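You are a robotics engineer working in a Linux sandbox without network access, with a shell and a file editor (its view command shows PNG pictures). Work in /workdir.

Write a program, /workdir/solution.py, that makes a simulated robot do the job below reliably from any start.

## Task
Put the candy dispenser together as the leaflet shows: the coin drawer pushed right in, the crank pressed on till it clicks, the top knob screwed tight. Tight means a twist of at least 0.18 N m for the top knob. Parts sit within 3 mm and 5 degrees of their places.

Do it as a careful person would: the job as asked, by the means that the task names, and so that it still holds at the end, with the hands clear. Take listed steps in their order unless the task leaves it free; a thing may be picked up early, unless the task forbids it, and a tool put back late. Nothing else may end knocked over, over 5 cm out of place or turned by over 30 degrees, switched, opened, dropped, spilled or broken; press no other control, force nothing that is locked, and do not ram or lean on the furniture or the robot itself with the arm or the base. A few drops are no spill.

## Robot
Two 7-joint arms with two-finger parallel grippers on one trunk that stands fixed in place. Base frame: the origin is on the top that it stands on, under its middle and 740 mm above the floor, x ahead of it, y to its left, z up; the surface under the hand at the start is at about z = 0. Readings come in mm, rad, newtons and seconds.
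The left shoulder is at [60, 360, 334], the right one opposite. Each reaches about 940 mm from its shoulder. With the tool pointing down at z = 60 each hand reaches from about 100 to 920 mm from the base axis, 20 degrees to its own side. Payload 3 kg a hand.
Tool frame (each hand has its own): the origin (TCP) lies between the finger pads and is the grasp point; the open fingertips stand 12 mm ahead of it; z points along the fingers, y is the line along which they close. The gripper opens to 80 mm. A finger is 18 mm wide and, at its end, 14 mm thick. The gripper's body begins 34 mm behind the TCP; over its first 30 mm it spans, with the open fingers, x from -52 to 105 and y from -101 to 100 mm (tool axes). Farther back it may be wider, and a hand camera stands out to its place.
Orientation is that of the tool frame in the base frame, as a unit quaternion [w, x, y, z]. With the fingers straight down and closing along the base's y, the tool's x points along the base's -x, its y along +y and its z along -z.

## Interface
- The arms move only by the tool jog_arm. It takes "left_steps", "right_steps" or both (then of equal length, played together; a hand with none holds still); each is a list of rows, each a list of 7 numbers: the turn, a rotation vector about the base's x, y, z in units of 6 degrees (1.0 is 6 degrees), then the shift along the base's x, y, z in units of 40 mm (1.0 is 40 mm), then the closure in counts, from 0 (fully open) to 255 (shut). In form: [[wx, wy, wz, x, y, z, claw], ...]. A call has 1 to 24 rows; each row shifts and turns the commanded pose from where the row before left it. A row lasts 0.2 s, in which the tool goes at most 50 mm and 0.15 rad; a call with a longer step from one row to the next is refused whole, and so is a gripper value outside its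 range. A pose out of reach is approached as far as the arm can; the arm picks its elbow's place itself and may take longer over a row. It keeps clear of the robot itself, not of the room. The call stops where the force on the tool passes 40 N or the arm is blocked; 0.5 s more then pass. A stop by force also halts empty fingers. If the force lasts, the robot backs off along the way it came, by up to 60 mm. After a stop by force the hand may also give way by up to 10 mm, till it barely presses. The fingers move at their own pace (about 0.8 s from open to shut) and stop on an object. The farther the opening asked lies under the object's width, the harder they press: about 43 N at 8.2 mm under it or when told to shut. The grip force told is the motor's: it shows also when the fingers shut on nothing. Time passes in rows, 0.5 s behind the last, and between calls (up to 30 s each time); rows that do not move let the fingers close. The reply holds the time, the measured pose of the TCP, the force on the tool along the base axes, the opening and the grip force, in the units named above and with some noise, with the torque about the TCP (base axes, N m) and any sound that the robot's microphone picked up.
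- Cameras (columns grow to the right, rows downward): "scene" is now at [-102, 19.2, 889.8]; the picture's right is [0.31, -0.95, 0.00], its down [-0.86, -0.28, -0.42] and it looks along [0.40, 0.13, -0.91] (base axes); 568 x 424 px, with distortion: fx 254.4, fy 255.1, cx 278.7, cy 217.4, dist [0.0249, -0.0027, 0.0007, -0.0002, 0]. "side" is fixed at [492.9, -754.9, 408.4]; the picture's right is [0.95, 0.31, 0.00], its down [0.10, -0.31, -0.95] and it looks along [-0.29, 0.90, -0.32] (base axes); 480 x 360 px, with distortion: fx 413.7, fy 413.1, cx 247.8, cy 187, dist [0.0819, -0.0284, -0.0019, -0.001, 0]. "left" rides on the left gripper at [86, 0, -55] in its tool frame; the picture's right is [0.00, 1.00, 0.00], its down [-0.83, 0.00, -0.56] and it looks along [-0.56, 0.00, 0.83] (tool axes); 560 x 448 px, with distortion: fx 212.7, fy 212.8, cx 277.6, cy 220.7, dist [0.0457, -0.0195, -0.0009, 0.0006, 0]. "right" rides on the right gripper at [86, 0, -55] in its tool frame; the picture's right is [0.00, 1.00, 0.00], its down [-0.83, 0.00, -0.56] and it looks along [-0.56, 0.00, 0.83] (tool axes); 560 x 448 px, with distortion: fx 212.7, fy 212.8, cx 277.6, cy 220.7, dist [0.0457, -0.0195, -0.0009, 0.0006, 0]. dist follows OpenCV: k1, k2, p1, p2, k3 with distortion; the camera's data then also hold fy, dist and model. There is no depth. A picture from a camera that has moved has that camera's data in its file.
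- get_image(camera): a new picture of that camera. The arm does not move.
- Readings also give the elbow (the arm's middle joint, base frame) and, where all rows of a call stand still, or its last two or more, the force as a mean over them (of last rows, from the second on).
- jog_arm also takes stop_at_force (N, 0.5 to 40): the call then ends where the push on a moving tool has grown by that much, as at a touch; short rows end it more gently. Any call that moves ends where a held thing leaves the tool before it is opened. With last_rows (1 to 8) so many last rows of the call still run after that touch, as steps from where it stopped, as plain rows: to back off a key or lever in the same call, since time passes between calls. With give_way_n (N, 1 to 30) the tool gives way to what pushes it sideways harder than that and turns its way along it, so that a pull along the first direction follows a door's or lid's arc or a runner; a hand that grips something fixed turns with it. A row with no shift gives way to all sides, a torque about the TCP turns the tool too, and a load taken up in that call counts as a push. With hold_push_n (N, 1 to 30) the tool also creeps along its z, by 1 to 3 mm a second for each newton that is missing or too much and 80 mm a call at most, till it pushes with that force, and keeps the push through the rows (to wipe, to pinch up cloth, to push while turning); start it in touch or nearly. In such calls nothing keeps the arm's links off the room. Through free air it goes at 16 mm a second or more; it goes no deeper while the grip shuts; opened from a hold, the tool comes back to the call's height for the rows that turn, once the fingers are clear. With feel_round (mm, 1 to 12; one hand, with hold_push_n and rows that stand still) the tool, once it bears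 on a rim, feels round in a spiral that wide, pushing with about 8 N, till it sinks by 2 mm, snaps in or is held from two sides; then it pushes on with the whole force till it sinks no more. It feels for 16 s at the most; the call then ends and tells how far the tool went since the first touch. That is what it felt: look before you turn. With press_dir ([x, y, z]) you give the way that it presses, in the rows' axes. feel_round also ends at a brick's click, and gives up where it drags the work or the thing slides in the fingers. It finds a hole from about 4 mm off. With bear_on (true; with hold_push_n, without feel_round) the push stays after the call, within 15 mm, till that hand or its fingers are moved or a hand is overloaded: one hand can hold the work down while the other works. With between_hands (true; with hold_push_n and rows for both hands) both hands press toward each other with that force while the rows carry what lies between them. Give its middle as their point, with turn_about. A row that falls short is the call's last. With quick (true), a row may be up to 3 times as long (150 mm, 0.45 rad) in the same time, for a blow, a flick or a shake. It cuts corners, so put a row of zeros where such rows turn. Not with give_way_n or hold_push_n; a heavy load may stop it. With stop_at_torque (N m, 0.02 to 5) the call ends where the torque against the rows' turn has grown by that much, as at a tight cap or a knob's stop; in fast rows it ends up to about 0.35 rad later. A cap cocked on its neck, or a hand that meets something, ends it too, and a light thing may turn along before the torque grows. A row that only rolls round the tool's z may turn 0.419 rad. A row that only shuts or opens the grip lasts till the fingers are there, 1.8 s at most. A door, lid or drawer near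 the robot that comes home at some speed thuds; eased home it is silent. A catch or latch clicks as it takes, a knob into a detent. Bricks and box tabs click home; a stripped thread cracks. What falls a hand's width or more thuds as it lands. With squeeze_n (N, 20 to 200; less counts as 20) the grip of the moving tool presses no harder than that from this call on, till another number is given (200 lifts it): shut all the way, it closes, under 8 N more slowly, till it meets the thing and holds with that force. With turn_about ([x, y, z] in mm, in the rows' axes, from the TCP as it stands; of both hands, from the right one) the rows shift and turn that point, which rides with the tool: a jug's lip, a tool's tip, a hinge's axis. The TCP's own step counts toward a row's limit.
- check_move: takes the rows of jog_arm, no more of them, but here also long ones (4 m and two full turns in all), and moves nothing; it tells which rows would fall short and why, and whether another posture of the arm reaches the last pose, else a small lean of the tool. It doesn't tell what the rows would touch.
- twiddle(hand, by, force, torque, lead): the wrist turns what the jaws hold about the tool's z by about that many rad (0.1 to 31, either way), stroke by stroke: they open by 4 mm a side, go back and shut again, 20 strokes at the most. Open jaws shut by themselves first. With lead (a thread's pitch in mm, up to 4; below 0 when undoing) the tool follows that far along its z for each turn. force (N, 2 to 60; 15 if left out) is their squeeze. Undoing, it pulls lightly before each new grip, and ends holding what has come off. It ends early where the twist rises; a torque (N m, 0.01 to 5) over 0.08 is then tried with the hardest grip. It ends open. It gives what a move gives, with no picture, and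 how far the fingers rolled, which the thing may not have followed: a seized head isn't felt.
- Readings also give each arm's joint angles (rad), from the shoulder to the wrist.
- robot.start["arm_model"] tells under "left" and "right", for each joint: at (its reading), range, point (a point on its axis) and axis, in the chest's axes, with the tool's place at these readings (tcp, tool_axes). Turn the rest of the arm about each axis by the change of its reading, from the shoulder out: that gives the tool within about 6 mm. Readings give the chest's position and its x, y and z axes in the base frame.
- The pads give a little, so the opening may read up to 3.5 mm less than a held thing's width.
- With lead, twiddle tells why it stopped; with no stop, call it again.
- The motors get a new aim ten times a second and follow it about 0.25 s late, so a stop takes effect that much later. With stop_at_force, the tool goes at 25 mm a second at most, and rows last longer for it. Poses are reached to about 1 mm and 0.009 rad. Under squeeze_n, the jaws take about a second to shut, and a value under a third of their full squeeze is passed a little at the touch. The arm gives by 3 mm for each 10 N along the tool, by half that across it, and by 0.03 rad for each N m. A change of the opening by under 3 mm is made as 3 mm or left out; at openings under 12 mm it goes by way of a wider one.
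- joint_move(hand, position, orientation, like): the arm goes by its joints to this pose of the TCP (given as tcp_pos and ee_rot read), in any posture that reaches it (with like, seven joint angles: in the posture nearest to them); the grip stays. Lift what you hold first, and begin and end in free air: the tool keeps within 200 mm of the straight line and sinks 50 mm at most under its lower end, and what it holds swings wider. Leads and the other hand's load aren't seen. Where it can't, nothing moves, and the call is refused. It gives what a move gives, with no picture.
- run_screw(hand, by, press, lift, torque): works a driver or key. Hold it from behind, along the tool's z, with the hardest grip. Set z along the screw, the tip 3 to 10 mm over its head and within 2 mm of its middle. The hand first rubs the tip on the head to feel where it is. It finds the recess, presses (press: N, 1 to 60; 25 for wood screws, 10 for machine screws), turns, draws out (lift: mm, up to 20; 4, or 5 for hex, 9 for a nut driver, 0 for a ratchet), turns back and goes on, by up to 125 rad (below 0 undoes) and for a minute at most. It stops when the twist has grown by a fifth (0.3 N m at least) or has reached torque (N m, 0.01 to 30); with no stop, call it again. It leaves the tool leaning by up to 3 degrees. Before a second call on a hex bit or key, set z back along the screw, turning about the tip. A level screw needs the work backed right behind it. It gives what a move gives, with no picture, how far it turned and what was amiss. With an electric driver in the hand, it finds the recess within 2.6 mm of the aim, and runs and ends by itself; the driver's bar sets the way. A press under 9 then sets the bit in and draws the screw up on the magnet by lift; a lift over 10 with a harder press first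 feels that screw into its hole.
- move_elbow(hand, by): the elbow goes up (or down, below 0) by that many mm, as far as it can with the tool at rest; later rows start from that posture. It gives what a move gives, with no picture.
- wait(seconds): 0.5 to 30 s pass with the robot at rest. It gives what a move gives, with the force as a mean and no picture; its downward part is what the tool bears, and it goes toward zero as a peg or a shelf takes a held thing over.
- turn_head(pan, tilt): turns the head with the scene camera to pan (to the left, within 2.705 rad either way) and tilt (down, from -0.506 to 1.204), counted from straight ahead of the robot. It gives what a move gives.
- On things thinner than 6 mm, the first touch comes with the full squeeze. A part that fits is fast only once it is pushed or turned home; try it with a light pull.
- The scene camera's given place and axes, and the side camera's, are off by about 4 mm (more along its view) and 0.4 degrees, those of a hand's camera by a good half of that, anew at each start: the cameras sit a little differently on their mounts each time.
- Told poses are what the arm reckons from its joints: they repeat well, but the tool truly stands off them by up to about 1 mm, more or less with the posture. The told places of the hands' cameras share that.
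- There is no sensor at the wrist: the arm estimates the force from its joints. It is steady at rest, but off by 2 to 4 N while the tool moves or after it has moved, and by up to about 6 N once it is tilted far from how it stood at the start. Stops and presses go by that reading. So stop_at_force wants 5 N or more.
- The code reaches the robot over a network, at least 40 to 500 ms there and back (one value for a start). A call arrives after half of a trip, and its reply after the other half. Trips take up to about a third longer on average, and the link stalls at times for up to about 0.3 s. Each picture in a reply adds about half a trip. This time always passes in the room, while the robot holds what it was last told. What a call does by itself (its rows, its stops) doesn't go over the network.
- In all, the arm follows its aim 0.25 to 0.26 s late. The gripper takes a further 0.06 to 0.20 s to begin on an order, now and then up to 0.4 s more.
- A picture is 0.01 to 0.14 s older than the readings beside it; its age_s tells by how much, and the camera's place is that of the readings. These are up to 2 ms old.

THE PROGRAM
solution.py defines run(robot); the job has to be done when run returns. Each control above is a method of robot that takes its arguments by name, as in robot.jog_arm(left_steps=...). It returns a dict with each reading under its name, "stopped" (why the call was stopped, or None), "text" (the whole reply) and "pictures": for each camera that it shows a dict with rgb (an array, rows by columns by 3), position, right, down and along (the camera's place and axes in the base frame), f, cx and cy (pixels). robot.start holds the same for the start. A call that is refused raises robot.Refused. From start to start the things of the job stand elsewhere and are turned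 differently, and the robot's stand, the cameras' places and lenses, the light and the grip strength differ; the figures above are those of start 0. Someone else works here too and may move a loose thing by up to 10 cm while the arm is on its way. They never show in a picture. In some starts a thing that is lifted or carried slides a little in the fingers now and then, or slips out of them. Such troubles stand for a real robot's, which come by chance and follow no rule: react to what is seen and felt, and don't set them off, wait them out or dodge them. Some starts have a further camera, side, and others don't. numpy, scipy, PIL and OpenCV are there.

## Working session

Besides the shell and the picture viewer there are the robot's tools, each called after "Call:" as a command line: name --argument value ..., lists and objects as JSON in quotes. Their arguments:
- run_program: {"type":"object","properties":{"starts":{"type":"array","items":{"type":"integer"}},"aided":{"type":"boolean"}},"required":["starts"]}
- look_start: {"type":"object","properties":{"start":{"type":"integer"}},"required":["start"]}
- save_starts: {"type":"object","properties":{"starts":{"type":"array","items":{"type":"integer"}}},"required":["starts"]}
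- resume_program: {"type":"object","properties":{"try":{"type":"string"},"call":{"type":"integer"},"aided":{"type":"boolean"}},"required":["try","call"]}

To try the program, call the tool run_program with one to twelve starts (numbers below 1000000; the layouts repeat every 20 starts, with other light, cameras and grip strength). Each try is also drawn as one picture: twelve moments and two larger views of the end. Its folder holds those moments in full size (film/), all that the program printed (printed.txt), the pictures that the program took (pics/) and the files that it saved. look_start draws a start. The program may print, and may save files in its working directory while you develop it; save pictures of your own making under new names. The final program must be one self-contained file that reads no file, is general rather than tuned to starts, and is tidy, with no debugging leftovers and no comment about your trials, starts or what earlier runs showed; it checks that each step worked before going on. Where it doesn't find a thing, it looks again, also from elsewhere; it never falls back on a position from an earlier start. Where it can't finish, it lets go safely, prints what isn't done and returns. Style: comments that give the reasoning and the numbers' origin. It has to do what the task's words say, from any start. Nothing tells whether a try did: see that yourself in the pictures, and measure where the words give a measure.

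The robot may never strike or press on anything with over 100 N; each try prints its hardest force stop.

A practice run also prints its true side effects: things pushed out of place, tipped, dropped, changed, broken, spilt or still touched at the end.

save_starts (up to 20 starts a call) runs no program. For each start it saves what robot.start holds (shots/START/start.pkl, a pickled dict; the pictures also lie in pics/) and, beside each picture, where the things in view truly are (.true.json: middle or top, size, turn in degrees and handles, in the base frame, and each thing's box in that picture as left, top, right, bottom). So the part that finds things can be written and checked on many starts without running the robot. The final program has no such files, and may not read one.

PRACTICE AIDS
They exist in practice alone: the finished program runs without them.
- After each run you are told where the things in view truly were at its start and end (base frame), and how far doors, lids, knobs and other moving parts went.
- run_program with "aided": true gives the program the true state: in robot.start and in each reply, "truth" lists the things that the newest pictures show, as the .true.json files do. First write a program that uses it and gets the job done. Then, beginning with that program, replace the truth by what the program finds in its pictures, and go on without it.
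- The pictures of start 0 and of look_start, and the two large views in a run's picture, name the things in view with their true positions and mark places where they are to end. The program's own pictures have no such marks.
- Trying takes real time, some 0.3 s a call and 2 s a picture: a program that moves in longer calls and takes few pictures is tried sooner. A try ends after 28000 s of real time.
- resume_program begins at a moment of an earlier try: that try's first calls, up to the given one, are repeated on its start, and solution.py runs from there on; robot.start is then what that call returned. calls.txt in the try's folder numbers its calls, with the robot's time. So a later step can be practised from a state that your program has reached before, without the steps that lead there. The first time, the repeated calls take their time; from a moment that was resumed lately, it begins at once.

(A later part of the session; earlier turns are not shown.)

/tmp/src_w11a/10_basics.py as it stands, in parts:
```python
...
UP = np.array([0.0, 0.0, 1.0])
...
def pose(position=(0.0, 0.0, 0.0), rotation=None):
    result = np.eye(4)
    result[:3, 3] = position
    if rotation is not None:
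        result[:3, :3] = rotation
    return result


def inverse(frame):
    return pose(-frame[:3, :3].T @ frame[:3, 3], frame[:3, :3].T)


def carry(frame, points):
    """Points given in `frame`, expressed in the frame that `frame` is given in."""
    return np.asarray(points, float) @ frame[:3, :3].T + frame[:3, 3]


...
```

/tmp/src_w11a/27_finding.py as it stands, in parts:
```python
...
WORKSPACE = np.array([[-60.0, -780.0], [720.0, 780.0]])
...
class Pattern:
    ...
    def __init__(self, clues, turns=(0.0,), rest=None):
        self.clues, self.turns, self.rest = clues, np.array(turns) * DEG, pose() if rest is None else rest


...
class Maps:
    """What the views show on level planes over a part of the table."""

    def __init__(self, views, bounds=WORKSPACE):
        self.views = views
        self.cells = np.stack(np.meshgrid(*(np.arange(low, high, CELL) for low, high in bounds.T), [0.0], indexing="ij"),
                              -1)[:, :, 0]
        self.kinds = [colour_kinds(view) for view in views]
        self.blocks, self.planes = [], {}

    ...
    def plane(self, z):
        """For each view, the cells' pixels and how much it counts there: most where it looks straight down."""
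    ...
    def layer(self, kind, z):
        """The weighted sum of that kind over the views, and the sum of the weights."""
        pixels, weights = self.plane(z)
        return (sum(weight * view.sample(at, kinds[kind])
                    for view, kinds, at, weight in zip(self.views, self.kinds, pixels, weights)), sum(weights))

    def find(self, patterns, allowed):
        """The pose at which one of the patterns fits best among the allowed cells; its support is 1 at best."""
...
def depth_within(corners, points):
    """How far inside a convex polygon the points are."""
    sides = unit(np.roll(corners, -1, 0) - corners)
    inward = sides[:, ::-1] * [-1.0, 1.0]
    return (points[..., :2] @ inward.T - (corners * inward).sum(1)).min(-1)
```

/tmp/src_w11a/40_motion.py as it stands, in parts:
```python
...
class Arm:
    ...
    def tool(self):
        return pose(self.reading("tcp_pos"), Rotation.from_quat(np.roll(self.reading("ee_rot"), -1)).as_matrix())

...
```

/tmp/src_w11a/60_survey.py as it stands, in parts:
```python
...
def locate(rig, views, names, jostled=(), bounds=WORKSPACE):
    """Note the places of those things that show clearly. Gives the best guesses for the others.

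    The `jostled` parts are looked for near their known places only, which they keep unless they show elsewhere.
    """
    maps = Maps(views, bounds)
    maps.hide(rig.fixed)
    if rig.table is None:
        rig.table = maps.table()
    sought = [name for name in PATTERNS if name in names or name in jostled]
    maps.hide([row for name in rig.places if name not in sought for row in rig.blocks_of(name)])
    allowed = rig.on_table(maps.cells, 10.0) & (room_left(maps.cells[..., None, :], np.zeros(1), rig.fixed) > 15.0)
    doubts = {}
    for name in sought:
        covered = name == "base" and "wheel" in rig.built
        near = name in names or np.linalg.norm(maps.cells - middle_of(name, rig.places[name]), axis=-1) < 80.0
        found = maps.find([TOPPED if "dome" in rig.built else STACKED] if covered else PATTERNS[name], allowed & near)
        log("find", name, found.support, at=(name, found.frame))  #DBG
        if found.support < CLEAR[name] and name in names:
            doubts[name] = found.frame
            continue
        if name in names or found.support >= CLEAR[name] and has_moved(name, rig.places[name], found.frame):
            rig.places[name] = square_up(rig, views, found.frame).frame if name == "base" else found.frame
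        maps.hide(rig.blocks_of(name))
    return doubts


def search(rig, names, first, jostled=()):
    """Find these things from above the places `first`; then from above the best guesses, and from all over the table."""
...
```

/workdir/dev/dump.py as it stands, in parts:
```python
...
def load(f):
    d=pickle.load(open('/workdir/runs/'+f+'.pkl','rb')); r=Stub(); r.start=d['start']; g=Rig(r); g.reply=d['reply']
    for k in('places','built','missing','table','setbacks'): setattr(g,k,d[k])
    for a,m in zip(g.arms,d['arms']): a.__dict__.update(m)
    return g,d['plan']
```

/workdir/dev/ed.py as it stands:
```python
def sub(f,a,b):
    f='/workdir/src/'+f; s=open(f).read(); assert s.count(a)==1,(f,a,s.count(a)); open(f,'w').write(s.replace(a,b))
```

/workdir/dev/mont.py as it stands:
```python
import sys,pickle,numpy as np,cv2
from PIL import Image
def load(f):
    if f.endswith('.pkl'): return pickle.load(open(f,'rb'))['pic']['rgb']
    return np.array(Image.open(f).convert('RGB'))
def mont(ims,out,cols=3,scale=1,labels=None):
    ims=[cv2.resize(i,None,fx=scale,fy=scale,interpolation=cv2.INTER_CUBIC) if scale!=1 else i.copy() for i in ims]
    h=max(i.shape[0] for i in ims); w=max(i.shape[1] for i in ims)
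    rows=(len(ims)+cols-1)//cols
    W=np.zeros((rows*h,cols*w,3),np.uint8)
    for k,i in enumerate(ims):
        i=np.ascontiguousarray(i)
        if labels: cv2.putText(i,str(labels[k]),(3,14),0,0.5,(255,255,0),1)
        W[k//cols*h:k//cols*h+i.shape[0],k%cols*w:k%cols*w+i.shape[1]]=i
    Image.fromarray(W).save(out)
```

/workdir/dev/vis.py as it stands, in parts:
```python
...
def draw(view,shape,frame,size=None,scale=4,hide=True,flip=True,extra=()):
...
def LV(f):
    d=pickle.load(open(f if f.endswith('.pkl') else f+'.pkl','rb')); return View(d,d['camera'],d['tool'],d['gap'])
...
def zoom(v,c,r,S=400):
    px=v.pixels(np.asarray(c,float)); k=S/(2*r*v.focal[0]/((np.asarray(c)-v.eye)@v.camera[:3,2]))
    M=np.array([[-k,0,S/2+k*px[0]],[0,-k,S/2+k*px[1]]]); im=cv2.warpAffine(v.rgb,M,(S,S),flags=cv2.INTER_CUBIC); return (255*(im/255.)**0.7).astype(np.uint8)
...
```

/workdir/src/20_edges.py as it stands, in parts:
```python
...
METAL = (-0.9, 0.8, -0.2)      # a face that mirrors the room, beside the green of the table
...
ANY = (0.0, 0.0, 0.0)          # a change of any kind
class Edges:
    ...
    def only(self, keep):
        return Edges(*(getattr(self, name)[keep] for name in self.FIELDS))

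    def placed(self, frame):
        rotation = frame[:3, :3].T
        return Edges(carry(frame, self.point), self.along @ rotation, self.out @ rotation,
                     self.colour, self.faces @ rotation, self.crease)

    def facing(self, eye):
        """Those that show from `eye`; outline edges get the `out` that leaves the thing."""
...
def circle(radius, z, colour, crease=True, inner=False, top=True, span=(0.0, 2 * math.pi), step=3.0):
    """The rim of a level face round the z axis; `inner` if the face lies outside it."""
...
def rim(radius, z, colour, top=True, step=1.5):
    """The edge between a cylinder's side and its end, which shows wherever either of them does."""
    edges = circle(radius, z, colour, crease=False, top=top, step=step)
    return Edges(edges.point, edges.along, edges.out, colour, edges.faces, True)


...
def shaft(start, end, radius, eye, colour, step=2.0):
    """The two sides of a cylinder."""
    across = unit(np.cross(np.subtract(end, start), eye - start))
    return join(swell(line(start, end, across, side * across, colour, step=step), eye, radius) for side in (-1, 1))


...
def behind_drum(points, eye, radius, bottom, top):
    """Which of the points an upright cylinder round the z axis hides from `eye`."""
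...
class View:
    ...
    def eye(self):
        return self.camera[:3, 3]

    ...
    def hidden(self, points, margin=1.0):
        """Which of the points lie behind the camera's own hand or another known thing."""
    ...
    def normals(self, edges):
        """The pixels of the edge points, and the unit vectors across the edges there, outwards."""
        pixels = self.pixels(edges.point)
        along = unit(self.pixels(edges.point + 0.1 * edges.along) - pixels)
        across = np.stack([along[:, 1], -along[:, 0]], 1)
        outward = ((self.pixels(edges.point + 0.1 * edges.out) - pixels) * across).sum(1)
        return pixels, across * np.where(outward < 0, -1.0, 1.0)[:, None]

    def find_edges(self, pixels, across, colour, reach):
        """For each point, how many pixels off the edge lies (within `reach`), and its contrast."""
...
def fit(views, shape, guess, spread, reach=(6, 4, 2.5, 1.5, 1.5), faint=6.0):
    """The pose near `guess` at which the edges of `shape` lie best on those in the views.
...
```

```bash
cd /workdir && cat src/85_front.py src/87_stack.py src/90_run.py; cat dev/log.py
```

```text
# ---------------------------------------------------------------------------
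# The drawer and the crank
# ---------------------------------------------------------------------------

def come_before(rig, plan):
    """Come down before the base's front to the third pose of the plan, with a look from the first and one from there."""
    arm, planned = plan.arm, rig.places["base"]
    arm.follow(plan.way[0], rest=2)
    move = measure_base(rig, [arm.past_load(arm.look())]) @ inverse(planned)
    arm.follow(move @ plan.way[1], rest=1)
    arm.advance(move @ plan.way[2], pace=BRISK, rest=2)
    view = arm.look()
    measure_base(rig, [arm.past_load(view)])
    return view


def hold_base(rig, work):
    """Press the base down by its rod with the other hand: alone, it slides at about 8 N."""
    plan = rig.begin(holding_plans(rig, work, rig.places["base"]))
    arm, (_, hover, tool) = plan.arm, plan.way
    log("holder", arm.name, "lean", round(math.asin(tool[2, 0]) / DEG), plan.cost)  #DBG
    arm.set_gap(ROD_OPENING)
    arm.follow(plan.way[0])
    if come_down(arm, tool, (hover - tool)[:3, 3]) > 3.0 or not arm.seize("base", 6.0):
        raise Trouble("the other hand did not get hold of the rod")
    arm.jog([arm.row()] * 8, hold_push_n=25.0, press_dir=[0.0, 0.0, -1.0], bear_on=True)


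def clear_out(rig):
    """Take the hands away from the work. One that holds the base waits till the other is off the front."""
    for arm in rig.arms:
        if arm.other.holds == "base" and arm.way_back and apart(arm.tool, arm.way_back[0])[0] < 70.0:
            arm.follow(arm.way_back.pop(0), pace=SLOW)
    for arm in sorted(rig.arms, key=lambda arm: -arm.tool[2, 3]):
        if arm.holds == "base":
            arm.relax(-UP)
            arm.holds = None
            arm.grip(ROD_OPENING)
        try:
            arm.back_off()
        except Trouble:   # where the robot will not go straight on, its joints may find a way
            if rig.reply["stopped"] or not rig.park(arm):
                raise
            arm.way_back = []


def insert_drawer(rig, arm):
    """Feed the drawer into its slot as far as the hand can go."""
    grip = seating_grips("drawer", None)[0]
    come_before(rig, rig.begin(seat_plans(rig, "drawer", rig.places["base"], arm.held, arm.gap, [arm])))
    waiting = [arm.tool] + arm.way_back

    # The slot leaves a millimetre. Gripped anew on the table before it, the drawer is level and at a known height.
    doorstep = rig.places["base"] @ route("drawer")[1]
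    if come_down(arm, shifted(doorstep @ inverse(arm.held), 0.7 * UP)) > 20.0:
        raise Trouble("something lies before the base")
    rig.places["drawer"], rig.missing["drawer"] = doorstep, doorstep[:3, 3]
    arm.release()
    view = arm.look()
    lying = measure_lying("drawer", [view], doorstep)
    log("doorstep", lying.support, (inverse(doorstep) @ lying.frame)[:3, 3], at=("drawer", lying.frame))  #DBG
    base = measure_base(rig, [view.past(load_balls("drawer", doorstep))])
    tool = doorstep @ pose((inverse(doorstep) @ lying.frame)[0, 3] * AHEAD) @ grip.tool
    arm.follow(shifted(tool, 5.0 * UP), pace=SLOW / 2)
    arm.settle(tool, pace=CREEP)
    shut_on(rig, arm, "drawer", grip, tool)

    # It is aimed at the middle of the slot's play, and where it catches, a little beside that.
    arm.follow(shifted(arm.tool, PARTS["drawer"].seat[2, 3] * UP), pace=SLOW / 2)
    for aside, rise in ((0.0, 0.7), (0.0, 0.7), (0.0, 1.4), (0.9, 0.7), (-0.9, 0.7), (0.0, 0.1)):
        before, deep = (base @ shifted(stop, [0.0, aside, rise]) @ inverse(arm.held) for stop in route("drawer")[2:])
        arm.settle(before)
        arm.way_back = [before] + waiting
        short = arm.creep(deep, pace=1.3)
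        stood, base = base, measure_base(rig, [arm.past_load(arm.look())])
        log("deep", short, apart(stood, base)[0], arm.tool[2, 3] - tool[2, 3], at=("drawer", arm.tool @ arm.held))  #DBG
        if short + apart(stood, base)[0] < 12.0:
            arm.release()
            rig.built.append("drawer")
            return arm.back_off()
    raise Trouble("it did not go into its slot")


def push_drawer(rig):
    """Push the drawer home with the shut fingertips, and measure how far it went."""
    start, end = pushing_tool(rig.places["base"], 40.0), pushing_tool(rig.places["base"], 0.0)
    plan = rig.begin(rig.plans([[overhead(start), overhead(start), start, end]], gap=0.0, load=NO_LOAD,
                               blocks=rig.blocks(("base",)), tall=rig.base_blocks(rig.places["base"])))
    arm = plan.arm
    arm.set_gap(0.0)
    come_before(rig, plan)
    if rig.setbacks:
        hold_base(rig, plan)
    arm.settle(pushing_tool(rig.places["base"], 36.0))
    arm.way_back.insert(0, arm.tool)
    # Pushed 5 mm too far, the base yields: it slides, and the drawer is sure to be at its stop.
    arm.creep(pushing_tool(rig.places["base"], -5.0), force=30.0 if rig.setbacks else 15.0)
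    base = measure_base(rig, [arm.look()])
    out = (arm.tool - pushing_tool(base, 0.0))[:3, 3] @ base[:3, 0]
    log("out", out, arm.force, at=("drawer", base @ PARTS["drawer"].seat))  #DBG
    clear_out(rig)
    if abs(out) > 2.5:
        raise Trouble("it did not go right in")


def press_crank(rig, arm):
    """Press the crank onto its pin till it clicks, while the other hand holds the base."""
    plan = rig.begin(seat_plans(rig, "crank", rig.places["base"], arm.held, arm.gap, [arm]))
    come_before(rig, plan)
    hold_base(rig, plan)
    view = arm.look()
    base = measure_base(rig, [arm.past_load(view)])
    check_grip(arm, view)
    before, seat = (base @ stop @ plan.twin @ inverse(arm.held) for stop in route("crank")[1:])
    inward = -base[:3, 0]
    arm.settle(before)
    arm.way_back.insert(0, before)
    rig.sounds = ""
    # The catch is met 1.2 mm short of home; a touch long before that is the pin's end.
    short = arm.creep(shifted(seat, 3.0 * inward), force=8.0, pace=1.0) - 3.0
    log("on pin", short, at=("crank", arm.tool @ arm.held))  #DBG
    if short > 4.5:
        arm.jog([arm.row()] * 8, hold_push_n=12.0, feel_round=4.0, press_dir=inward.tolist())
        short = (seat - arm.tool)[:3, 3] @ inward
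        log("felt round", short, at=("crank", arm.tool @ arm.held))  #DBG
    for force in (14.0, 22.0, 30.0, 38.0):
        if short < 4.5 and not rig.clicked():
            arm.feel((4.0 + 0.3 * force) * inward, force, pace=0.7)   # the arm gives by 0.3 mm a newton
            log("push", force, rig.clicked())  #DBG
    if not rig.clicked():
        raise Trouble("it did not click")
    arm.relax(inward)
    arm.release()
    rig.built.append("crank")
    arm.way_back[0] = shifted(arm.tool, -40.0 * inward)
    clear_out(rig)


# ---------------------------------------------------------------------------
# The parts that go over the rod
# ---------------------------------------------------------------------------

THREAD_START = 264.5   # the knob's height when it is set on; tight, it is 5.5 turns lower


def sight_rod(rig, arm, plan):
    """Look at the base and the held part from both lookouts. Gives the base's frame, moved to where the rod's end is."""
    views = []
    for lookout in plan.way[1:3]:
        arm.follow(lookout, pace=BRISK, rest=2)
        views.append(arm.look())
    clear = [arm.past_load(view) for view in views]
    base = measure_base(rig, clear)
    bottom = 260.0 if "dome" in rig.built else 232.0
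    rod = fit(clear, lambda eye, up: rod_edges(eye, up, bottom), base, [1.5, 1.5, 0.0, 0.0, 0.0, 0.0], (4, 2.5, 1.5, 1.5))
    log("rod", (rod.frame - base)[:3, 3], rod.support, rod.count)  #DBG
    check_grip(arm, views[-1])
    return rod.frame if rod.support > 0.3 else base


def turn_back(arm, seat):
    """A hub rolls between the pads on its way down the rod. Turn the part's holes back to where they belong."""
    for _ in range(3):
        error = wrap(bearing(seat[:3, 0]) - bearing((arm.tool @ measure_held(arm, arm.look()))[:3, 0]), 120 * DEG)
        log("rolled", error / DEG)  #DBG
        if abs(error) < 1.5 * DEG:
            return
        arm.jog(arm.rows(pose(), pose(rotation=spin(np.clip(error, -0.2, 0.2))), SLOW) + [arm.row()] * 2)


def stack(rig, arm):
    """Bring the part down over the rod, and let it go."""
    name = arm.holds
    plan = rig.begin(seat_plans(rig, name, rig.places["base"], arm.held, arm.gap, [arm]))
    base = sight_rod(rig, arm, plan)
    seat = PARTS[name].seat @ plan.twin
    last = THREAD_START if name == "knob" else seat[2, 3] + LET_GO[name]

    def tool_at(height):
        return shifted(base @ seat, (height - seat[2, 3]) * UP) @ inverse(arm.held)

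    arm.follow(tool_at(ROD_TOP + 20.0), pace=BRISK)
    if name in THREADED:
        arm.settle(tool_at(ROD_TOP + 4.0))
        height = ROD_TOP - 10.0 + arm.creep(tool_at(ROD_TOP - 10.0), pace=1.0)
        log("threading", height, at=(name, arm.tool @ arm.held))  #DBG
        # The knob stops on the thread 3.5 mm down; after a touch, heights read 1 to 2.7 mm too high.
        if height > (ROD_TOP if name == "knob" else ROD_TOP - 4.0):
            raise Trouble("its bore missed the rod")
        short = 0.0 if name == "knob" else arm.creep(tool_at(last), force=8.0, pace=2.0 if name == "dome" else 4.0)
    else:
        arm.follow(tool_at(last + 20.0), pace=1.5 * SLOW, rest=2)
        view = arm.look()
        if name != "ring":   # which goes on the globe, not on the base
            base = measure_base(rig, [arm.past_load(view)])
        check_grip(arm, view)
        arm.settle(tool_at(last + 10.0))
        short = arm.creep(tool_at(last))
    log("down", short, at=(name, arm.tool @ arm.held))  #DBG
    if name in ("wheel", "guard"):   # these two slide the rest of the way by themselves
        turn_back(arm, base @ seat)
    elif short > 3.0:
        raise Trouble("it stopped short of its seat")
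    let_go = arm.tool
    arm.release()
    rig.missing[name] = base[:3, 3]
    arm.follow(shifted(let_go, 65.0 * UP), pace=BRISK, rest=2, gently=16.0)
    if not sits(rig, name, arm.look()):
        if name not in ("wheel", "guard") and come_down(arm, let_go) < 3.0 and arm.seize(name, arm.width):
            del rig.missing[name]
        raise Trouble("it does not sit on its seat")
    rig.built.append(name)
    del rig.missing[name]
    arm.back_off()


def sits(rig, name, view, tight=False):
    """Whether the part shows on its seat. The fit is good to 3 mm; where the part is absent, its support stays under 0.17."""
    seat = rig.places["base"] @ (pose(THREAD_START * UP) if name == "knob" and not tight else PARTS[name].seat)
    if name == "gasket":   # its edges look like those of the empty groove, but it covers the groove's red
        points = carry(seat, [44.5 * level(angle) + 9.4 * UP for angle in np.arange(48) * 7.5 * DEG])
        pixels = view.pixels(points[~view.hidden(points)])
        log("seated gasket", view.sample(pixels[None], colour_kinds(view)["red"]).mean(), at=(name, seat))  #DBG
        return len(pixels) > 0 and view.sample(pixels[None], colour_kinds(view)["red"]).mean() < 0.2
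    found = fit([view], PARTS[name].edges, seat, [1.5, 1.5, 3.0, 0.03, 0.03, 0.2 * (name in ("wheel", "guard"))])
    change = inverse(seat) @ found.frame
    log("seated", name, change[:3, 3], turn_vector(change[:3, :3]) / DEG, found.support, found.count, at=(name, seat))  #DBG
    return found.support > 0.2 and np.abs(change[:3, 3]).max() < 4.5 and tilt_of(change) < 5 * DEG


def twist(rig, arm, by, torque):
    """Turn the knob down by so many rad; tells whether that torque was reached first."""
    rig.call("twiddle", hand=arm.name, by=by, force=40.0, torque=torque, lead=1.0)
    log("twiddle", torque, rig.reply["fingers rolled"], rig.reply["stopped"], arm.tool[:3, 3], at=("knob", rig.places["base"] @ PARTS["knob"].seat))  #DBG
    return "rose to the torque" in (rig.reply["stopped"] or "")


def tighten_knob(rig):
    """Screw the knob down, and twist it well past the torque that is asked for."""
    grip = seating_grips("knob", None)[0]
    plan = rig.begin(seat_plans(rig, "knob", rig.places["base"], inverse(grip.tool), grip.width))
    arm = plan.arm
    arm.set_gap(grip.width + 18.0)
    arm.follow(plan.way[0], rest=2)
    base = measure_base(rig, [arm.look()])
    height = PARTS["knob"].seat[2, 3] + 1.0 if rig.setbacks else THREAD_START   # a later try finds it further down
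    if come_down(arm, base @ pose(height * UP) @ plan.twin @ grip.tool) > 3.0:
        raise Trouble("a finger met something on the way down")
    # It takes about 38 rad. The hand follows the thread, so after 48 it is set to the knob's height again.
    # A weak grip slips short of 0.32 N m; it is then enough that 0.21 is met again at once.
    tight = any(twist(rig, arm, 12.0, 0.21) for _ in range(4)) and (twist(rig, arm, 1.0, 0.32) or twist(rig, arm, 1.0, 0.21))
    arm.grip(grip.width + 18.0)
    arm.follow(shifted(arm.tool, 50.0 * UP), pace=BRISK, rest=2, gently=16.0)
    arm.way_back = []
    if not (tight and sits(rig, "knob", arm.look(), tight=True)):
        raise Trouble("the knob is not down and tight")
    arm.back_off()
    rig.park(arm)


# ---------------------------------------------------------------------------
# The job
# ---------------------------------------------------------------------------

TRIES = 10   # for each step


def put_on(rig, name):
    if name not in rig.built:
        arm = next((arm for arm in rig.arms if arm.holds == name), None) or pick_up(rig, name)
        {"drawer": insert_drawer, "crank": press_crank}.get(name, stack)(rig, arm)


def recover(rig):
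    """After a setback: get the hands clear, and find what may have moved."""
    for arm in rig.arms:
        if not arm.holds and arm.claw == 255.0:
            arm.release()
    clear_out(rig)
    for arm in rig.arms:
        # A part gets a second chance in the same grip; then it is taken anew.
        if arm.holds and (rig.setbacks % 2 == 0 or "base" in rig.missing):
            put_back(rig, arm)
    for name in sorted(rig.missing):
        # What was lost over the rod may have slid down onto its seat.
        over_rod = name in LET_GO and math.dist(rig.missing[name][:2], rig.places["base"][:2, 3]) < 60.0
        view = view_from(rig, rig.places["base"][:2, 3]) if over_rod and name not in rig.places else None
        if view and sits(rig, name, view):
            rig.built.append(name)
            del rig.missing[name]
        else:
            find_again(rig, name)
    for _ in range(6):   # a globe that lies on its neck takes several grips to stand up again, as it tends to roll back
        if is_tipped("globe", rig.places.get("globe", pose())):
            move_part(rig, "globe", rig.places["base"])
            find_again(rig, "globe")


def give_up(rig):
    """Leave the hands empty and clear, as far as that can still be done."""
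    for rig.setbacks in range(TRIES):
        try:
            clear_out(rig)
            for arm in rig.arms:
                if arm.holds:
                    put_back(rig, arm)
            return
        except (Trouble, rig.robot.Refused):
            continue


def persist(rig, step):
    """Do a step, if need be in several tries."""
    for arm in rig.arms:
        arm.barred = []
    for rig.setbacks in range(TRIES):
        try:
            if rig.setbacks:
                recover(rig)
            return step(rig)
        except (Trouble, rig.robot.Refused) as trouble:
            log("SETBACK", trouble, dump=1)  #DBG
            reason = trouble
    raise Trouble(reason)


def run(robot):
    rig = Rig(robot)
    steps = [("looking over the table", survey), ("placing the base", place_base)]
    for name, part in PARTS.items():
        steps.append((f"putting on the {part.title}", lambda rig, name=name: put_on(rig, name)))
        if name == "drawer":
            steps.append(("pushing the drawer home", push_drawer))
    steps.append(("tightening the knob", tighten_knob))
    try:
        while steps:
            log("STEP", steps[0][0])  #DBG
            persist(rig, steps[0][1])
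            del steps[0]
        print("The candy dispenser is put together.")
    except Trouble as trouble:
        print(f"Not done: {', '.join(title for title, _ in steps)}. It failed because {trouble}.")
        give_up(rig)
    log("END")  #DBG


import pickle,time
np.set_printoptions(precision=1,suppress=True,linewidth=200)
NAMES={'candy dispenser base':'base','coin drawer':'drawer','dispenser crank':'crank','dispensing wheel':'wheel','guard plate':'guard','globe gasket':'gasket','dispenser globe':'globe','top ring':'ring','dispenser dome':'dome','top knob':'knob','leaflet':'leaflet'}
MID=dict(base=[3,0,134],drawer=[-14,0,11],crank=[14,0,0],wheel=[0,0,11],guard=[0,0,9],gasket=[0,0,4.7],globe=[0,0,52.5],ring=[0,0,5.5],dome=[0,0,14],knob=[0,0,13],leaflet=[0,0,133])
_S=dict(T={},n=0,rig=None,t0=time.process_time(),stamp={})
def log(*a,at=None,dump=None):
    g=_S['rig']
    if dump is not None:
        _S['d']=_S.get('d',0)+1; a=a+('[d%02d]'%_S['d'],)
        pickle.dump(dict(reply={k:v for k,v in g.reply.items() if k not in('pictures',)},start={k:v for k,v in g.robot.start.items() if k!='pictures'},places=g.places,built=g.built,missing=g.missing,table=g.table,setbacks=g.setbacks,
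          arms=[{k:getattr(m,k) for k in('holds','held','width','came_from','way_back','barred','mount','claw')} for m in g.arms],plan=(dump.arm.name,dump.way,dump.path) if dump!=1 else None),open('d%02d.pkl'%_S['d'],'wb'))
    s=' '.join('%.2f'%x if isinstance(x,(float,np.floating)) else str(x) for x in a)
    if at and at[1] is not None and at[0] in _S['T']:
        n,F=at; t=_S['T'][n]; d=np.array(t['centre'])-carry(F,MID[n])
        s+=' | true-est %s'%d
        if n in('base','drawer','crank','wheel','guard'): s+=' yaw %.0f'%(wrap(t['yaw']*DEG-(90*DEG if n in('base','drawer','crank') else 0)-bearing(F[:3,1])+90*DEG,(120 if n in('wheel','guard') else 180 if n=='crank' else 360)*DEG)/DEG)
        if _S['stamp'][n]!=_S['n']: s+=' (old)'
    s='%4.0f/%3.0f v%d '%(g.reply.get('clock',0) if g else 0,time.process_time()-_S['t0'],_S['n'])+s
    open('log.txt','a').write(s+'\n')
    if a[0] in ('SETBACK','END','AFTER','TRUTH'): print(s[:150],flush=True)
def _take(r):
    for t in r.get('truth',[]): _S['T'][NAMES[t['name']]]=t; _S['stamp'][NAMES[t['name']]]=_S['n']
_init=Rig.__init__
def _i(s,robot): _init(s,robot); _S['rig']=s; _take(robot.start)
Rig.__init__=_i
def _picture(s,cam):
    r=s.robot.get_image(camera=cam); _S['n']+=1; _take(r); return r['pictures'][cam]
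Rig.picture=_picture
_call=Rig.call
def _c(s,name,**k):
    try: _call(s,name,**k)
    finally:
        with open('full.txt','a') as f:
            h=k.get('hand') or ('left' if 'left_steps' in k else 'right'); r=s.reply
            rows=k.get(h+'_steps'); o={a:b for a,b in k.items() if not a.endswith('_steps') and a not in('like','orientation','position','hand')}
            f.write('%.1f v%d %s %s %s %s | pos %s F %s M %s gap %s | %s\n'%(r.get('clock',0),_S['n'],name,h,'' if rows is None else '%d rows d=%s claw %.0f'%(len(rows),np.sum(rows,0)[3:6]*40,rows[-1][6]),o or '',r.get(h+'_tcp_pos'),r.get(h+'_wrist_force'),r.get(h+'_moment'),r.get(h+'_finger_gap'),r.get('stopped') or ''))
        if s.reply.get('truth'): _take(s.reply)
        for l in s.reply['text'].split('\n'):
            if l.startswith('heard') or 'felt' in l or ('stopped' in l and 'as much as was asked' not in l and 'twist' not in l): log('   >',l[:200])
Rig.call=_c
_look=Arm.look
def _l(s):
    v=_look(s); g=s.rig
    pickle.dump(dict(arm=s.name,rgb=v.rgb,f=v.focal[0],fy=v.focal[1],cx=v.centre[0],cy=v.centre[1],dist=v.dist,camera=v.camera,tool=v.tool,gap=v.gap,holds=s.holds,held=s.held,places=dict(g.places),built=list(g.built),T={k:t for k,t in _S['T'].items() if _S['stamp'][k]==_S['n']},other=s.other.balls(),table=g.table),open('v%03d.pkl'%_S['n'],'wb'))
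    return v
Arm.look=_l
_cf=Arm.can_follow
def _can(s,goals):
    rb=s.rig.robot; poses=[s.tool,*goals]
    rows=[s.row(e[:3,3]-b[:3,3],turn_vector(e[:3,:3]@b[:3,:3].T)) for b,e in zip(poses,poses[1:])]
    t=rb.check_move(**{f"{s.name}_steps":rows})['text']; ok="would fall short" not in t
    if not ok: log('   > check',s.name,goals[-1][:3,3],'head %.0f lean %.0f'%(bearing(goals[-1][:3,0])/DEG,math.asin(goals[-1][2,0])/DEG),s.joints,t.replace('\n',' ')[:330])
    return ok
Arm.can_follow=_can
```

```bash
cd /workdir && cat dev/vis.py dev/ed.py dev/e48.py dev/mkres.py dev/res.py; grep -n "SETBACK\|find drawer" runs/047_start152/log.txt | head -30; cat /tmp/k8.py
```

```text
import sys,glob,pickle,json; sys.path.insert(0,'/workdir/dev')
from mont import mont
for _f in sorted(glob.glob('/workdir/src/*.py')): exec(compile(open(_f).read(),_f,'exec'))
np.set_printoptions(precision=2,suppress=True,linewidth=200)
def draw(view,shape,frame,size=None,scale=4,hide=True,flip=True,extra=()):
    e=shape(carry(inverse(frame),view.eye),frame[2,:3]).placed(frame)
    if hide: e=e.only(~view.hidden(e.point))
    px=view.pixels(e.point); px=px[view.inside(px)]
    if len(px)==0: px=np.array([view.centre])
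    c=(px.min(0)+px.max(0))/2; r=max((px.max(0)-px.min(0)).max()/2*1.2,20)
    S=size or int(2*r*scale); s=S/(2*r)
    M=np.array([[s,0,S/2-s*c[0]],[0,s,S/2-s*c[1]]])
    im=cv2.warpAffine(view.rgb,M,(S,S),flags=cv2.INTER_CUBIC)
    for p in px@M[:,:2].T+M[:,2]: cv2.circle(im,(int(p[0]*16),int(p[1]*16)),16,(0,255,255),-1,cv2.LINE_AA,4)
    return im[::-1,::-1].copy() if flip else im
def told(pic): return pose(pic['position'],Rotation.from_matrix(np.array([pic['right'],pic['down'],pic['along']]).T).as_matrix())
def LV(f):
    d=pickle.load(open(f if f.endswith('.pkl') else f+'.pkl','rb')); return View(d,d['camera'],d['tool'],d['gap'])
def plane(v,o,a,b,ar,br,s,grid=None):
    u=np.arange(ar[0],ar[1],s); w=np.arange(br[1],br[0],-s)
    P=np.asarray(o,float)+u[None,:,None]*np.asarray(a,float)+w[:,None,None]*np.asarray(b,float)
    m=v.pixels(P).astype(np.float32)
    im=cv2.remap(v.rgb,m[...,0],m[...,1],cv2.INTER_CUBIC)
    im=(255*(im/255.)**0.6).astype(np.uint8)
    if grid:
        ov=im.copy()
        for g in np.arange(np.ceil(ar[0]/grid)*grid,ar[1],grid):
            X=int(round((g-ar[0])/s)); cv2.line(ov,(X,0),(X,im.shape[0]),(0,255,255),1)
        for g in np.arange(np.ceil(br[0]/grid)*grid,br[1],grid):
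            Y=int(round((br[1]-g)/s)); cv2.line(ov,(0,Y),(im.shape[1],Y),(0,255,255),1)
        im=cv2.addWeighted(im,0.75,ov,0.25,0)
        for g in np.arange(np.ceil(ar[0]/grid/2)*grid*2,ar[1],grid*2): cv2.putText(im,'%g'%g,(int((g-ar[0])/s)-8,im.shape[0]-4),0,0.35,(255,255,0),1)
        for g in np.arange(np.ceil(br[0]/grid/2)*grid*2,br[1],grid*2): cv2.putText(im,'%g'%g,(0,int((br[1]-g)/s)+4),0,0.35,(255,255,0),1)
    return im
def side(v,c,ar,br,s,grid=5):
    d=np.asarray(c,float)-v.eye; a=level(bearing(d)-math.pi/2); return plane(v,c,a,UP,ar,br,s,grid)
def zoom(v,c,r,S=400):
    px=v.pixels(np.asarray(c,float)); k=S/(2*r*v.focal[0]/((np.asarray(c)-v.eye)@v.camera[:3,2]))
    M=np.array([[-k,0,S/2+k*px[0]],[0,-k,S/2+k*px[1]]]); im=cv2.warpAffine(v.rgb,M,(S,S),flags=cv2.INTER_CUBIC); return (255*(im/255.)**0.7).astype(np.uint8)
def log(*a,at=None):
    if VERB: print('   ',*['%.2f'%x if isinstance(x,(float,np.floating)) else x for x in a],flush=True)
import os; VERB=os.environ.get('V')
def sub(f,a,b):
    f='/workdir/src/'+f; s=open(f).read(); assert s.count(a)==1,(f,a,s.count(a)); open(f,'w').write(s.replace(a,b))

import os
LEAN=dict(knob=100,drawer=120,crank=-75,wheel=120,guard=120,dome=120,ring=120)
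def run(robot):
    rig=Rig(robot); survey(rig)
    for name in LEAN:
      try:
        frame=rig.places[name]; lean=LEAN[name]
        grips=fetching_grips(name,frame,(-27,-14,0) if lean>0 else (30,42,51))
        if name in('crank','drawer'): grips=[g for g in grips if g.opening>=70]
        for g in grips: g.cost=math.asin((frame@g.tool)[2,0])*np.sign(lean)*3+3
        arm=take(rig,name,pick_plans(rig,name,frame,grips)).arm
        for spot in free_spots(rig,name,frame[:3,3],[]):
            tools=[tool_pose([*spot[:2],z],h*DEG,lean*DEG) for z in (150,200) for h in range(0,360,30)]
            plans=rig.plans([[overhead(t,arm.load),t] for t in tools],[arm],gap=80.,load=arm.load,blocks=rig.blocks())
            if plans: break
        plan=rig.begin(plans); arm.advance(plan.way[1],rest=2); arm.look()
        arm.holds=None; arm.grip(80); arm.back_off()
        view_from(rig,spot); t=_S['T'][name]; c=np.array(t['centre'])*[1,1,0]
        rig.places[name]=pose(c)@resting(frame)
        log('TRUTH',name,t['centre'],t['tilt'],t['yaw'])
        for h in np.arange(4)*90*DEG: view_from(rig,c-95*level(h),h,275.)
        for h in (180*DEG,): view_from(rig,c-60*level(h),h,150.)
      except Trouble as e:
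        log('SETBACK',name,e); clear_out(rig)
    log('END')
# usage: mkres.py RUN VIEW [until] [pushed] [prep code]   -> writes dev/state.py
import sys,pickle,glob,numpy as np
run,view=sys.argv[1],int(sys.argv[2]); until=sys.argv[3] if len(sys.argv)>3 else None
pushed=len(sys.argv)>4 and sys.argv[4]=='1'; prep=sys.argv[5] if len(sys.argv)>5 else 'pass'
d=pickle.load(open('/workdir/runs/%s/v%03d.pkl'%(run,view),'rb')); mounts={}
for f in sorted(glob.glob('/workdir/runs/%s/v*.pkl'%run)):
    e=pickle.load(open(f,'rb'))
    n=e.get('arm') or ('right' if e['other'][0][0][1]>0 else 'left')
    mounts[n]=(np.linalg.inv(e['tool'])@e['camera']).tolist()
st=dict(table=d['table'].tolist(),places={k:v.tolist() for k,v in d['places'].items()},built=d['built'],mounts=mounts,held=None if d['held'] is None else d['held'].tolist(),holds=d['holds'])
open('/workdir/dev/state.py','w').write('\nSTATE=%r\nUNTIL=%r\nPUSHED=%r\ndef PREP(rig):\n    %s\n'%(st,until,pushed,prep))
print(d['built'],list(d['places']),d['holds'],list(mounts))

# resume helper: rebuild the rig's knowledge from a saved view, and go on with the steps from there
def restore(robot,run_dir,view,mounts=None):
    rig=Rig(robot); d=STATE
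    rig.table=np.array(d['table'],np.float32); rig.places={k:np.array(v) for k,v in d['places'].items()}; rig.built=list(d['built'])
    for a in rig.arms: a.mount=np.array(d['mounts'][a.name])
    return rig
def run(robot):
    rig=restore(robot,None,None)
    PREP(rig)
    steps=[("placing the base", place_base)] if 'drawer' not in rig.built else []
    for name, part in PARTS.items():
        steps.append((f"putting on the {part.title}", lambda rig, name=name: put_on(rig, name)))
        if name == "drawer" and not PUSHED: steps.append(("pushing the drawer home", push_drawer))
        if name==UNTIL: break
    else: steps.append(("tightening the knob", tighten_knob))
    for t,s in steps:
        log('STEP',t); persist(rig,s)
    log('END')
8:  21/ 17 v4 find drawer 0.80 | true-est [ 0.8 -0.2  0. ] yaw -3
27: 115/ 60 v7 find drawer 0.75 | true-est [0.8 8.8 0. ] yaw -3
38: 161/ 75 v11 find drawer 0.85 | true-est [ 1.8 -2.2  0. ] yaw -3
43: 200/ 77 v13 find drawer 0.86 | true-est [ 4.  -0.1  0. ] yaw -0
45: 204/ 78 v14 find drawer 0.78 | true-est [1.  1.9 0. ] yaw 1
46: 204/ 78 v14 SETBACK the coin drawer has been moved [d01]
49: 217/ 83 v15 find drawer 0.90 | true-est [-1.   0.9  0. ] yaw 1
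51: 231/ 90 v16 find drawer 0.88 | true-est [ 0.  -4.1  0. ] yaw 1
54: 246/ 90 v17 SETBACK it slipped out of the fingers [d02]
56: 255/ 93 v18 find drawer 0.38 | true-est [-2.2 -2.2  0. ] yaw 8
58: 265/ 96 v20 find drawer 0.36 | true-est [0.  1.9 0. ] yaw -2
60: 280/101 v22 find drawer 0.34 | true-est [0.  1.9 0. ] yaw -2
62: 297/106 v24 find drawer 0.33 | true-est [0.  1.9 0. ] yaw -2
64: 310/111 v26 find drawer 0.31 | true-est [0.  4.9 0. ] yaw -2
66: 325/117 v28 find drawer 0.33 | true-est [0.  1.9 0. ] yaw -2
67: 325/117 v28 SETBACK the coin drawer is not to be found [d03]
69: 352/123 v33 find drawer 0.33 | true-est [0.  1.9 0. ] yaw -2
71: 371/128 v35 find drawer 0.33 | true-est [0.  4.9 0. ] yaw -2
73: 384/133 v37 find drawer 0.32 | true-est [0.  4.9 0. ] yaw -2
75: 400/139 v39 find drawer 0.32 | true-est [0.  1.9 0. ] yaw -2
76: 400/139 v39 SETBACK the coin drawer is not to be found [d04]
78: 408/141 v40 find drawer 0.37 | true-est [-2.2 -2.2  0. ] yaw 8
80: 420/146 v42 find drawer 0.35 | true-est [-2.2  0.8  0. ] yaw 8
82: 433/150 v44 find drawer 0.33 | true-est [0.  1.9 0. ] yaw -2
84: 451/155 v46 find drawer 0.32 | true-est [0.  4.9 0. ] yaw -2
86: 464/160 v48 find drawer 0.31 | true-est [0.  4.9 0. ] yaw -2
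88: 479/166 v50 find drawer 0.32 | true-est [0.  1.9 0. ] yaw -2
89: 479/166 v50 SETBACK the coin drawer is not to be found [d05]
91: 486/168 v51 find drawer 0.36 | true-est [5.  3.3 0. ] yaw -12
93: 497/172 v53 find drawer 0.35 | true-est [0.  1.9 0. ] yaw -2
exec(open('dev/vis.py').read())
import re
class A: pass
def log(*a,**k): A.last=a
for r in sorted(glob.glob('runs/04[37]_start*')+glob.glob('runs/037_start*')):
    f=r+'/log.txt' if os.path.exists(r+'/log.txt') else r+'/printed.txt'
    for l in open(f):
        m=re.search(r'v(\d+) (in hand|lying|seated) knob',l)
        if not m: continue
        n=int(m.group(1)); d=pickle.load(open(f'{r}/v{n:03d}.pkl','rb')); v=LV(f'{r}/v{n:03d}'); t=d['T'].get('knob')
        if not t: continue
        if m.group(2)=='in hand':
            a=A(); a.holds='knob'; a.gap=0; a.held=d['held']; F=v.tool@measure_held(a,v); x=A.last
            print(r[5:],n,'hand',t['tilt'],'%.0f'%(tilt_of(F)/DEG),np.array(t['centre'])-carry(F,[0,0,12.5]),x[3][0],x[4][0],x[4][2].round(1),x[4][3][1].round())
        elif m.group(2)=='lying':
            F=measure_lying('knob',[v],d['places']['knob']); print(r[5:],n,'lying',t['tilt'],np.array(t['centre'])[:2]-F.frame[:2,3],'%.2f'%F.support)
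```

```bash
cd /workdir && cp -r src /tmp/src_w12a && python3 - <<'E'
exec(open('dev/ed.py').read())
sub('27_finding.py','''    def __init__(self, views, bounds=WORKSPACE):
        self.views = views
''','''    def __init__(self, views, bounds=WORKSPACE, corners=None):
        self.views, self.corners = views, corners
''')
sub('27_finding.py','''        pixels, weights = self.plane(z)
        return (sum(''','''        pixels, weights = self.plane(z)
        if kind == "table" and self.corners is not None:   # no green can be asked for beyond the table's edge
            grounds = (view.eye + (self.cells + z * UP - view.eye) * view.eye[2] / (view.eye[2] - z) for view in self.views)
            weights = [weight * (depth_within(self.corners, ground) > 0.0) for weight, ground in zip(weights, grounds)]
        return (sum(''')
sub('60_survey.py','maps = Maps(views, bounds)','maps = Maps(views, bounds, rig.table)')
E
cat > /tmp/t1.py <<'E'
exec(open('dev/vis.py').read()); exec(open('dev/dump.py').read())
g,_=load('047_start152/d03')
def log(*a,at=None,**k): print(a,None if at is None or at[1] is None else at[1][:3,3])
import time
for vs in ([18],[18,19,20],[18,19,20,21,22,23,24]):
    t=time.time(); g.places.pop('drawer',None)
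    print(list(locate(g,[LV('runs/047_start152/v%03d'%k) for k in vs],['drawer'])),time.time()-t)
print(g.table, pickle.load(open('runs/047_start152/v018.pkl','rb'))['T']['drawer'])
E
cat dev/dump.py; python3 /tmp/t1.py
```

```text
exec(open('/workdir/dev/vis.py').read())
import time
def log(*a,**k): print(*a)
class Stub:
    class Refused(Exception): pass
def load(f):
    d=pickle.load(open('/workdir/runs/'+f+'.pkl','rb')); r=Stub(); r.start=d['start']; g=Rig(r); g.reply=d['reply']
    for k in('places','built','missing','table','setbacks'): setattr(g,k,d[k])
    for a,m in zip(g.arms,d['arms']): a.__dict__.update(m)
    return g,d['plan']
('find', 'drawer', 0.8480221033096313) [252. 615.   0.]
[] 2.329885959625244
('find', 'drawer', 0.8592625856399536) [255. 612.   0.]
[] 2.3856427669525146
('find', 'drawer', 0.8266952633857727) [255. 609.   0.]
[] 2.959805965423584
[[ 702.  318.]
 [ 693.  642.]
 [ 486.  645.]
 [ -60.  645.]
 [ -60. -549.]
 [ 675. -549.]
 [ 702. -102.]] {'name': 'coin drawer', 'centre': [248.0, 623.0, 11.0], 'size': [68.0, 81.0, 22.0], 'yaw': 28.0, 'tilt': 0, 'foot_top_z': [0.0, 22.0]}
```

```bash
cd /workdir && cat runs/048_start154/printed.txt | head -20; cat runs/048_start156/printed.txt | head; cat > /tmp/t2.py <<'E'
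exec(open('dev/vis.py').read())
ims=[]
for r,ks in (('048_start154',[8,9,10,11,12,13]),('048_start156',[8,9,10,11,12,13])):
    for k in ks:
        d=pickle.load(open(f'runs/{r}/v{k:03d}.pkl','rb')); v=LV(f'runs/{r}/v{k:03d}'); t=d['T'].get('knob'); 
        if t: c=t['centre']
        ims.append(zoom(v,c,30,250))
    print(t)
cv2.imwrite('/tmp/a.png',np.vstack([np.hstack(ims[:6]),np.hstack(ims[6:])])[...,::-1])
E
python3 /tmp/t2.py
```

```text
  76/ 25 v8 TRUTH knob [674.0, 209.0, 13.0] 64 8.00
 127/ 28 v13 SETBACK drawer no arm can get there
 127/ 28 v13 SETBACK crank no arm can get there
 127/ 28 v13 SETBACK wheel no arm can get there
 168/ 34 v17 TRUTH guard [466.0, 113.0, 11.0] 167 152.00
 248/ 40 v26 TRUTH dome [401.0, 463.0, 14.0] 0 109.00
 321/ 44 v33 SETBACK ring the right arm did not get where it was sent
 321/ 44 v33 END
  93/ 24 v8 TRUTH knob [554.0, 615.0, 13.0] 180 -15.00
 150/ 27 v13 SETBACK drawer no arm can get there
 203/ 30 v17 TRUTH crank [583.0, 164.0, 9.0] 101 -174.00
 316/ 37 v26 TRUTH wheel [479.0, 416.0, 11.0] 178 -34.00
 423/ 45 v35 TRUTH guard [637.0, 301.0, 342.0] 61 -89.00
 494/ 49 v42 SETBACK dome a finger met something on the way down
 527/ 52 v44 SETBACK ring the jaws did not shut on it
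 531/ 52 v44 END
{'name': 'top knob', 'centre': [674.0, 209.0, 13.0], 'size': [28.0, 28.0, 25.0], 'yaw': 8.0, 'tilt': 64, 'foot_top_z': [-9.0, 35.0]}
{'name': 'top knob', 'centre': [554.0, 615.0, 13.0], 'size': [28.0, 28.0, 25.0], 'yaw': -15.0, 'tilt': 180, 'foot_top_z': [0.0, 25.0]}
```

View /tmp/a.png

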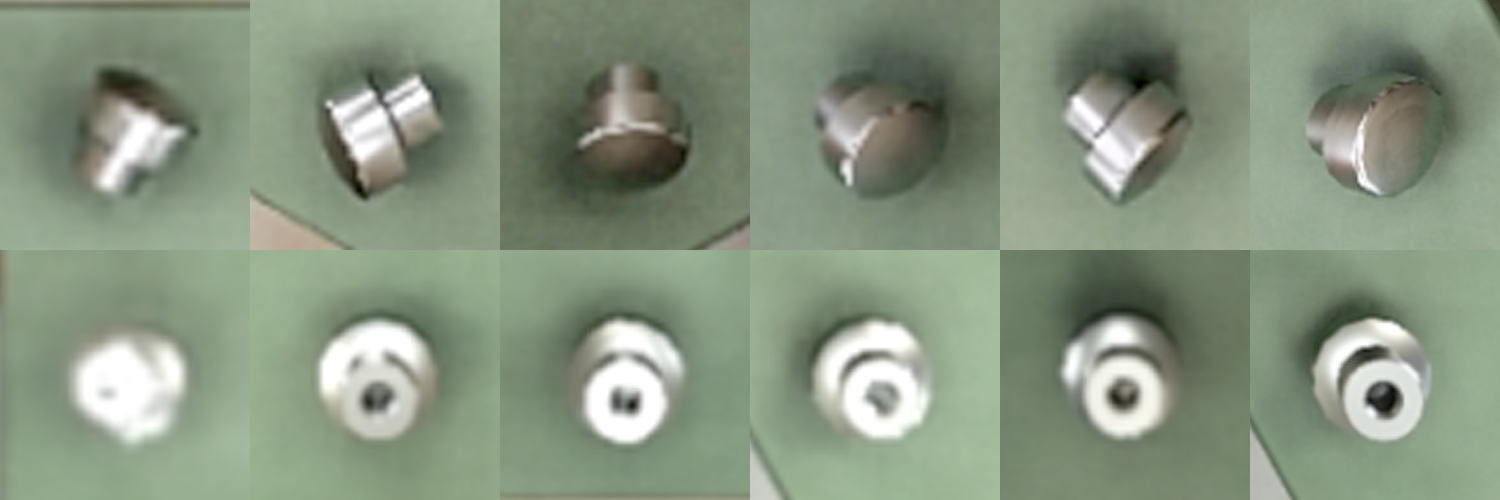

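```bash
cd /workdir && cat > /tmp/k9.py <<'E'
exec(open('dev/vis.py').read())
import re
sets=[]
for r in sorted(glob.glob('runs/04[37]_start*')+glob.glob('runs/037_start*')):
    f=r+'/log.txt' if os.path.exists(r+'/log.txt') else r+'/printed.txt'
    for l in open(f):
        m=re.search(r'v(\d+) (in hand|lying|seated) knob',l)
        if not m: continue
        n=int(m.group(1)); d=pickle.load(open(f'{r}/v{n:03d}.pkl','rb')); v=LV(f'{r}/v{n:03d}'); t=d['T'].get('knob')
        if not t or t['tilt']>3 or m.group(2)=='seated': continue
        old=lambda eye,up: circle(13.1,21.6,METAL,step=1.5).facing(eye)
        if m.group(2)=='lying': F=fit([v],old,pose([*t['centre'][:2],0]),[2,2,0,0,0,0]).frame
        else: F=fit([v],old,v.tool@d['held'],[1,1,0.3,0,0,0],(3,2,1.5)).frame
        sets.append((m.group(2),v,F))
groups=dict(top=lambda e: rim(13.1,21.6,ANY).facing(e), low=lambda e: rim(13.1,10.8,ANY,top=False).facing(e), hs=lambda e: shaft(11.8*UP,20.6*UP,13.1,e,ANY,step=1.5),
  ss=lambda e: shaft(1*UP,9*UP,8.3,e,ANY,step=1.5), sr=lambda e: rim(8.3,0,ANY,top=False).facing(e))
for kind in ('lying','in hand'):
  for g,fn in groups.items():
    out=[]
    for k,v,F in sets:
        if k!=kind: continue
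        eye=carry(inverse(F),v.eye); e=fn(eye)
        if g[0]=='s': e=e.only(~behind_drum(e.point,eye,13.1,10.8,21.6))
        e=e.placed(F); e=e.only(~v.hidden(e.point))
        if len(e.point)<3: continue
        px,ac=v.normals(e); o,c=v.find_edges(px,ac,e.colour,4)
        out.append((np.median(o),np.median(c),len(o)))
    if out: print(kind,g,np.array(out)[:,0].round(1),np.median(out,0))
ims=[draw(v,knob_edges,F,250) for k,v,F in sets if k=='lying'][:6]+[draw(v,knob_edges,F,250) for k,v,F in sets if k!='lying'][:6]
cv2.imwrite('/tmp/a.png',np.vstack([np.hstack(ims[:6]),np.hstack(ims[6:])])[...,::-1])
E
python3 /tmp/k9.py
```

```text
lying top [ 0.6  0.1 -0.2  0.1 -0.3  0.1  0.2  0.   0.6 -0.   0.3  0.2  0.5  0.4  0.1  0.1  0.1  0.1  0.1  0.3  0.4  0.   0.  -0.   0.1 -0.   0.3  0.1  0.1  0.8  0.4 -0.2 -0.1  0. ] [ 0.11 33.7  55.  ]
lying low [-0.4  0.3 -0.2 -0.7  0.1 -0.9 -0.4 -2.4 -0.8 -0.1 -1.6 -0.8 -0.6  0.1  0.3 -1.5  0.5 -1.1  0.1 -0.4 -0.1  0.3  0.2 -0.2 -1.4  0.2 -0.1  0.5 -2.  -0.5  0.4 -0.5 -1.1] [-0.36  9.23 25.  ]
lying hs [ 0.6 -0.7 -1.3  0.  -0.6  1.2 -0.1  0.6  0.5 -0.4  0.7  0.7  0.4  1.7  0.5  0.4  0.5  0.2  1.1  0.6  0.5  0.  -0.4 -0.4  0.8 -0.1  0.3  0.   0.3  0.8  0.  -0.  -0.3 -0.3] [ 0.32 31.01 12.  ]
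lying ss [0.6] [0.65 9.43 4.  ]
lying sr [-2.3 -0.8 -1.9  0.2 -1.1 -1.4 -1.9 -1.4 -1.9 -1.8 -0.8 -0.9 -1.1 -1.1 -0.8 -0.7 -0.8 -1.5 -1.  -1.2 -1.2 -1.7 -0.7 -2. ] [-1.16 11.74  9.  ]
in hand top [ 0.2 -0.1 -0.4 -0.1  0.9 -0.1  0.2  0.2  0.2  0.3  0.4  0.3  0.   0.5 -0.7  0.7  0.   0.  -0.4  0.2  1.4] [ 0.16 24.57 44.  ]
in hand low [-1.4  0.5 -0.   0.4 -1.3  0.4  1.   0.2  0.9 -2.4 -0.7 -0.7  1.  -1.4 -1.1 -1.9 -0.7  0.6  0.8 -0.4 -0.9] [-0.37 16.53 22.  ]
in hand hs [-2.4] [-2.39  9.36  6.  ]
in hand sr [-0.6  1.2  0.5  1.1 -0.2  1.2  1.7  0.7  1.5 -1.3  0.1 -0.   1.6 -0.3  2.6 -0.8  0.3  1.4  1.1  0.6  0. ] [ 0.62 24.82 16.  ]
```

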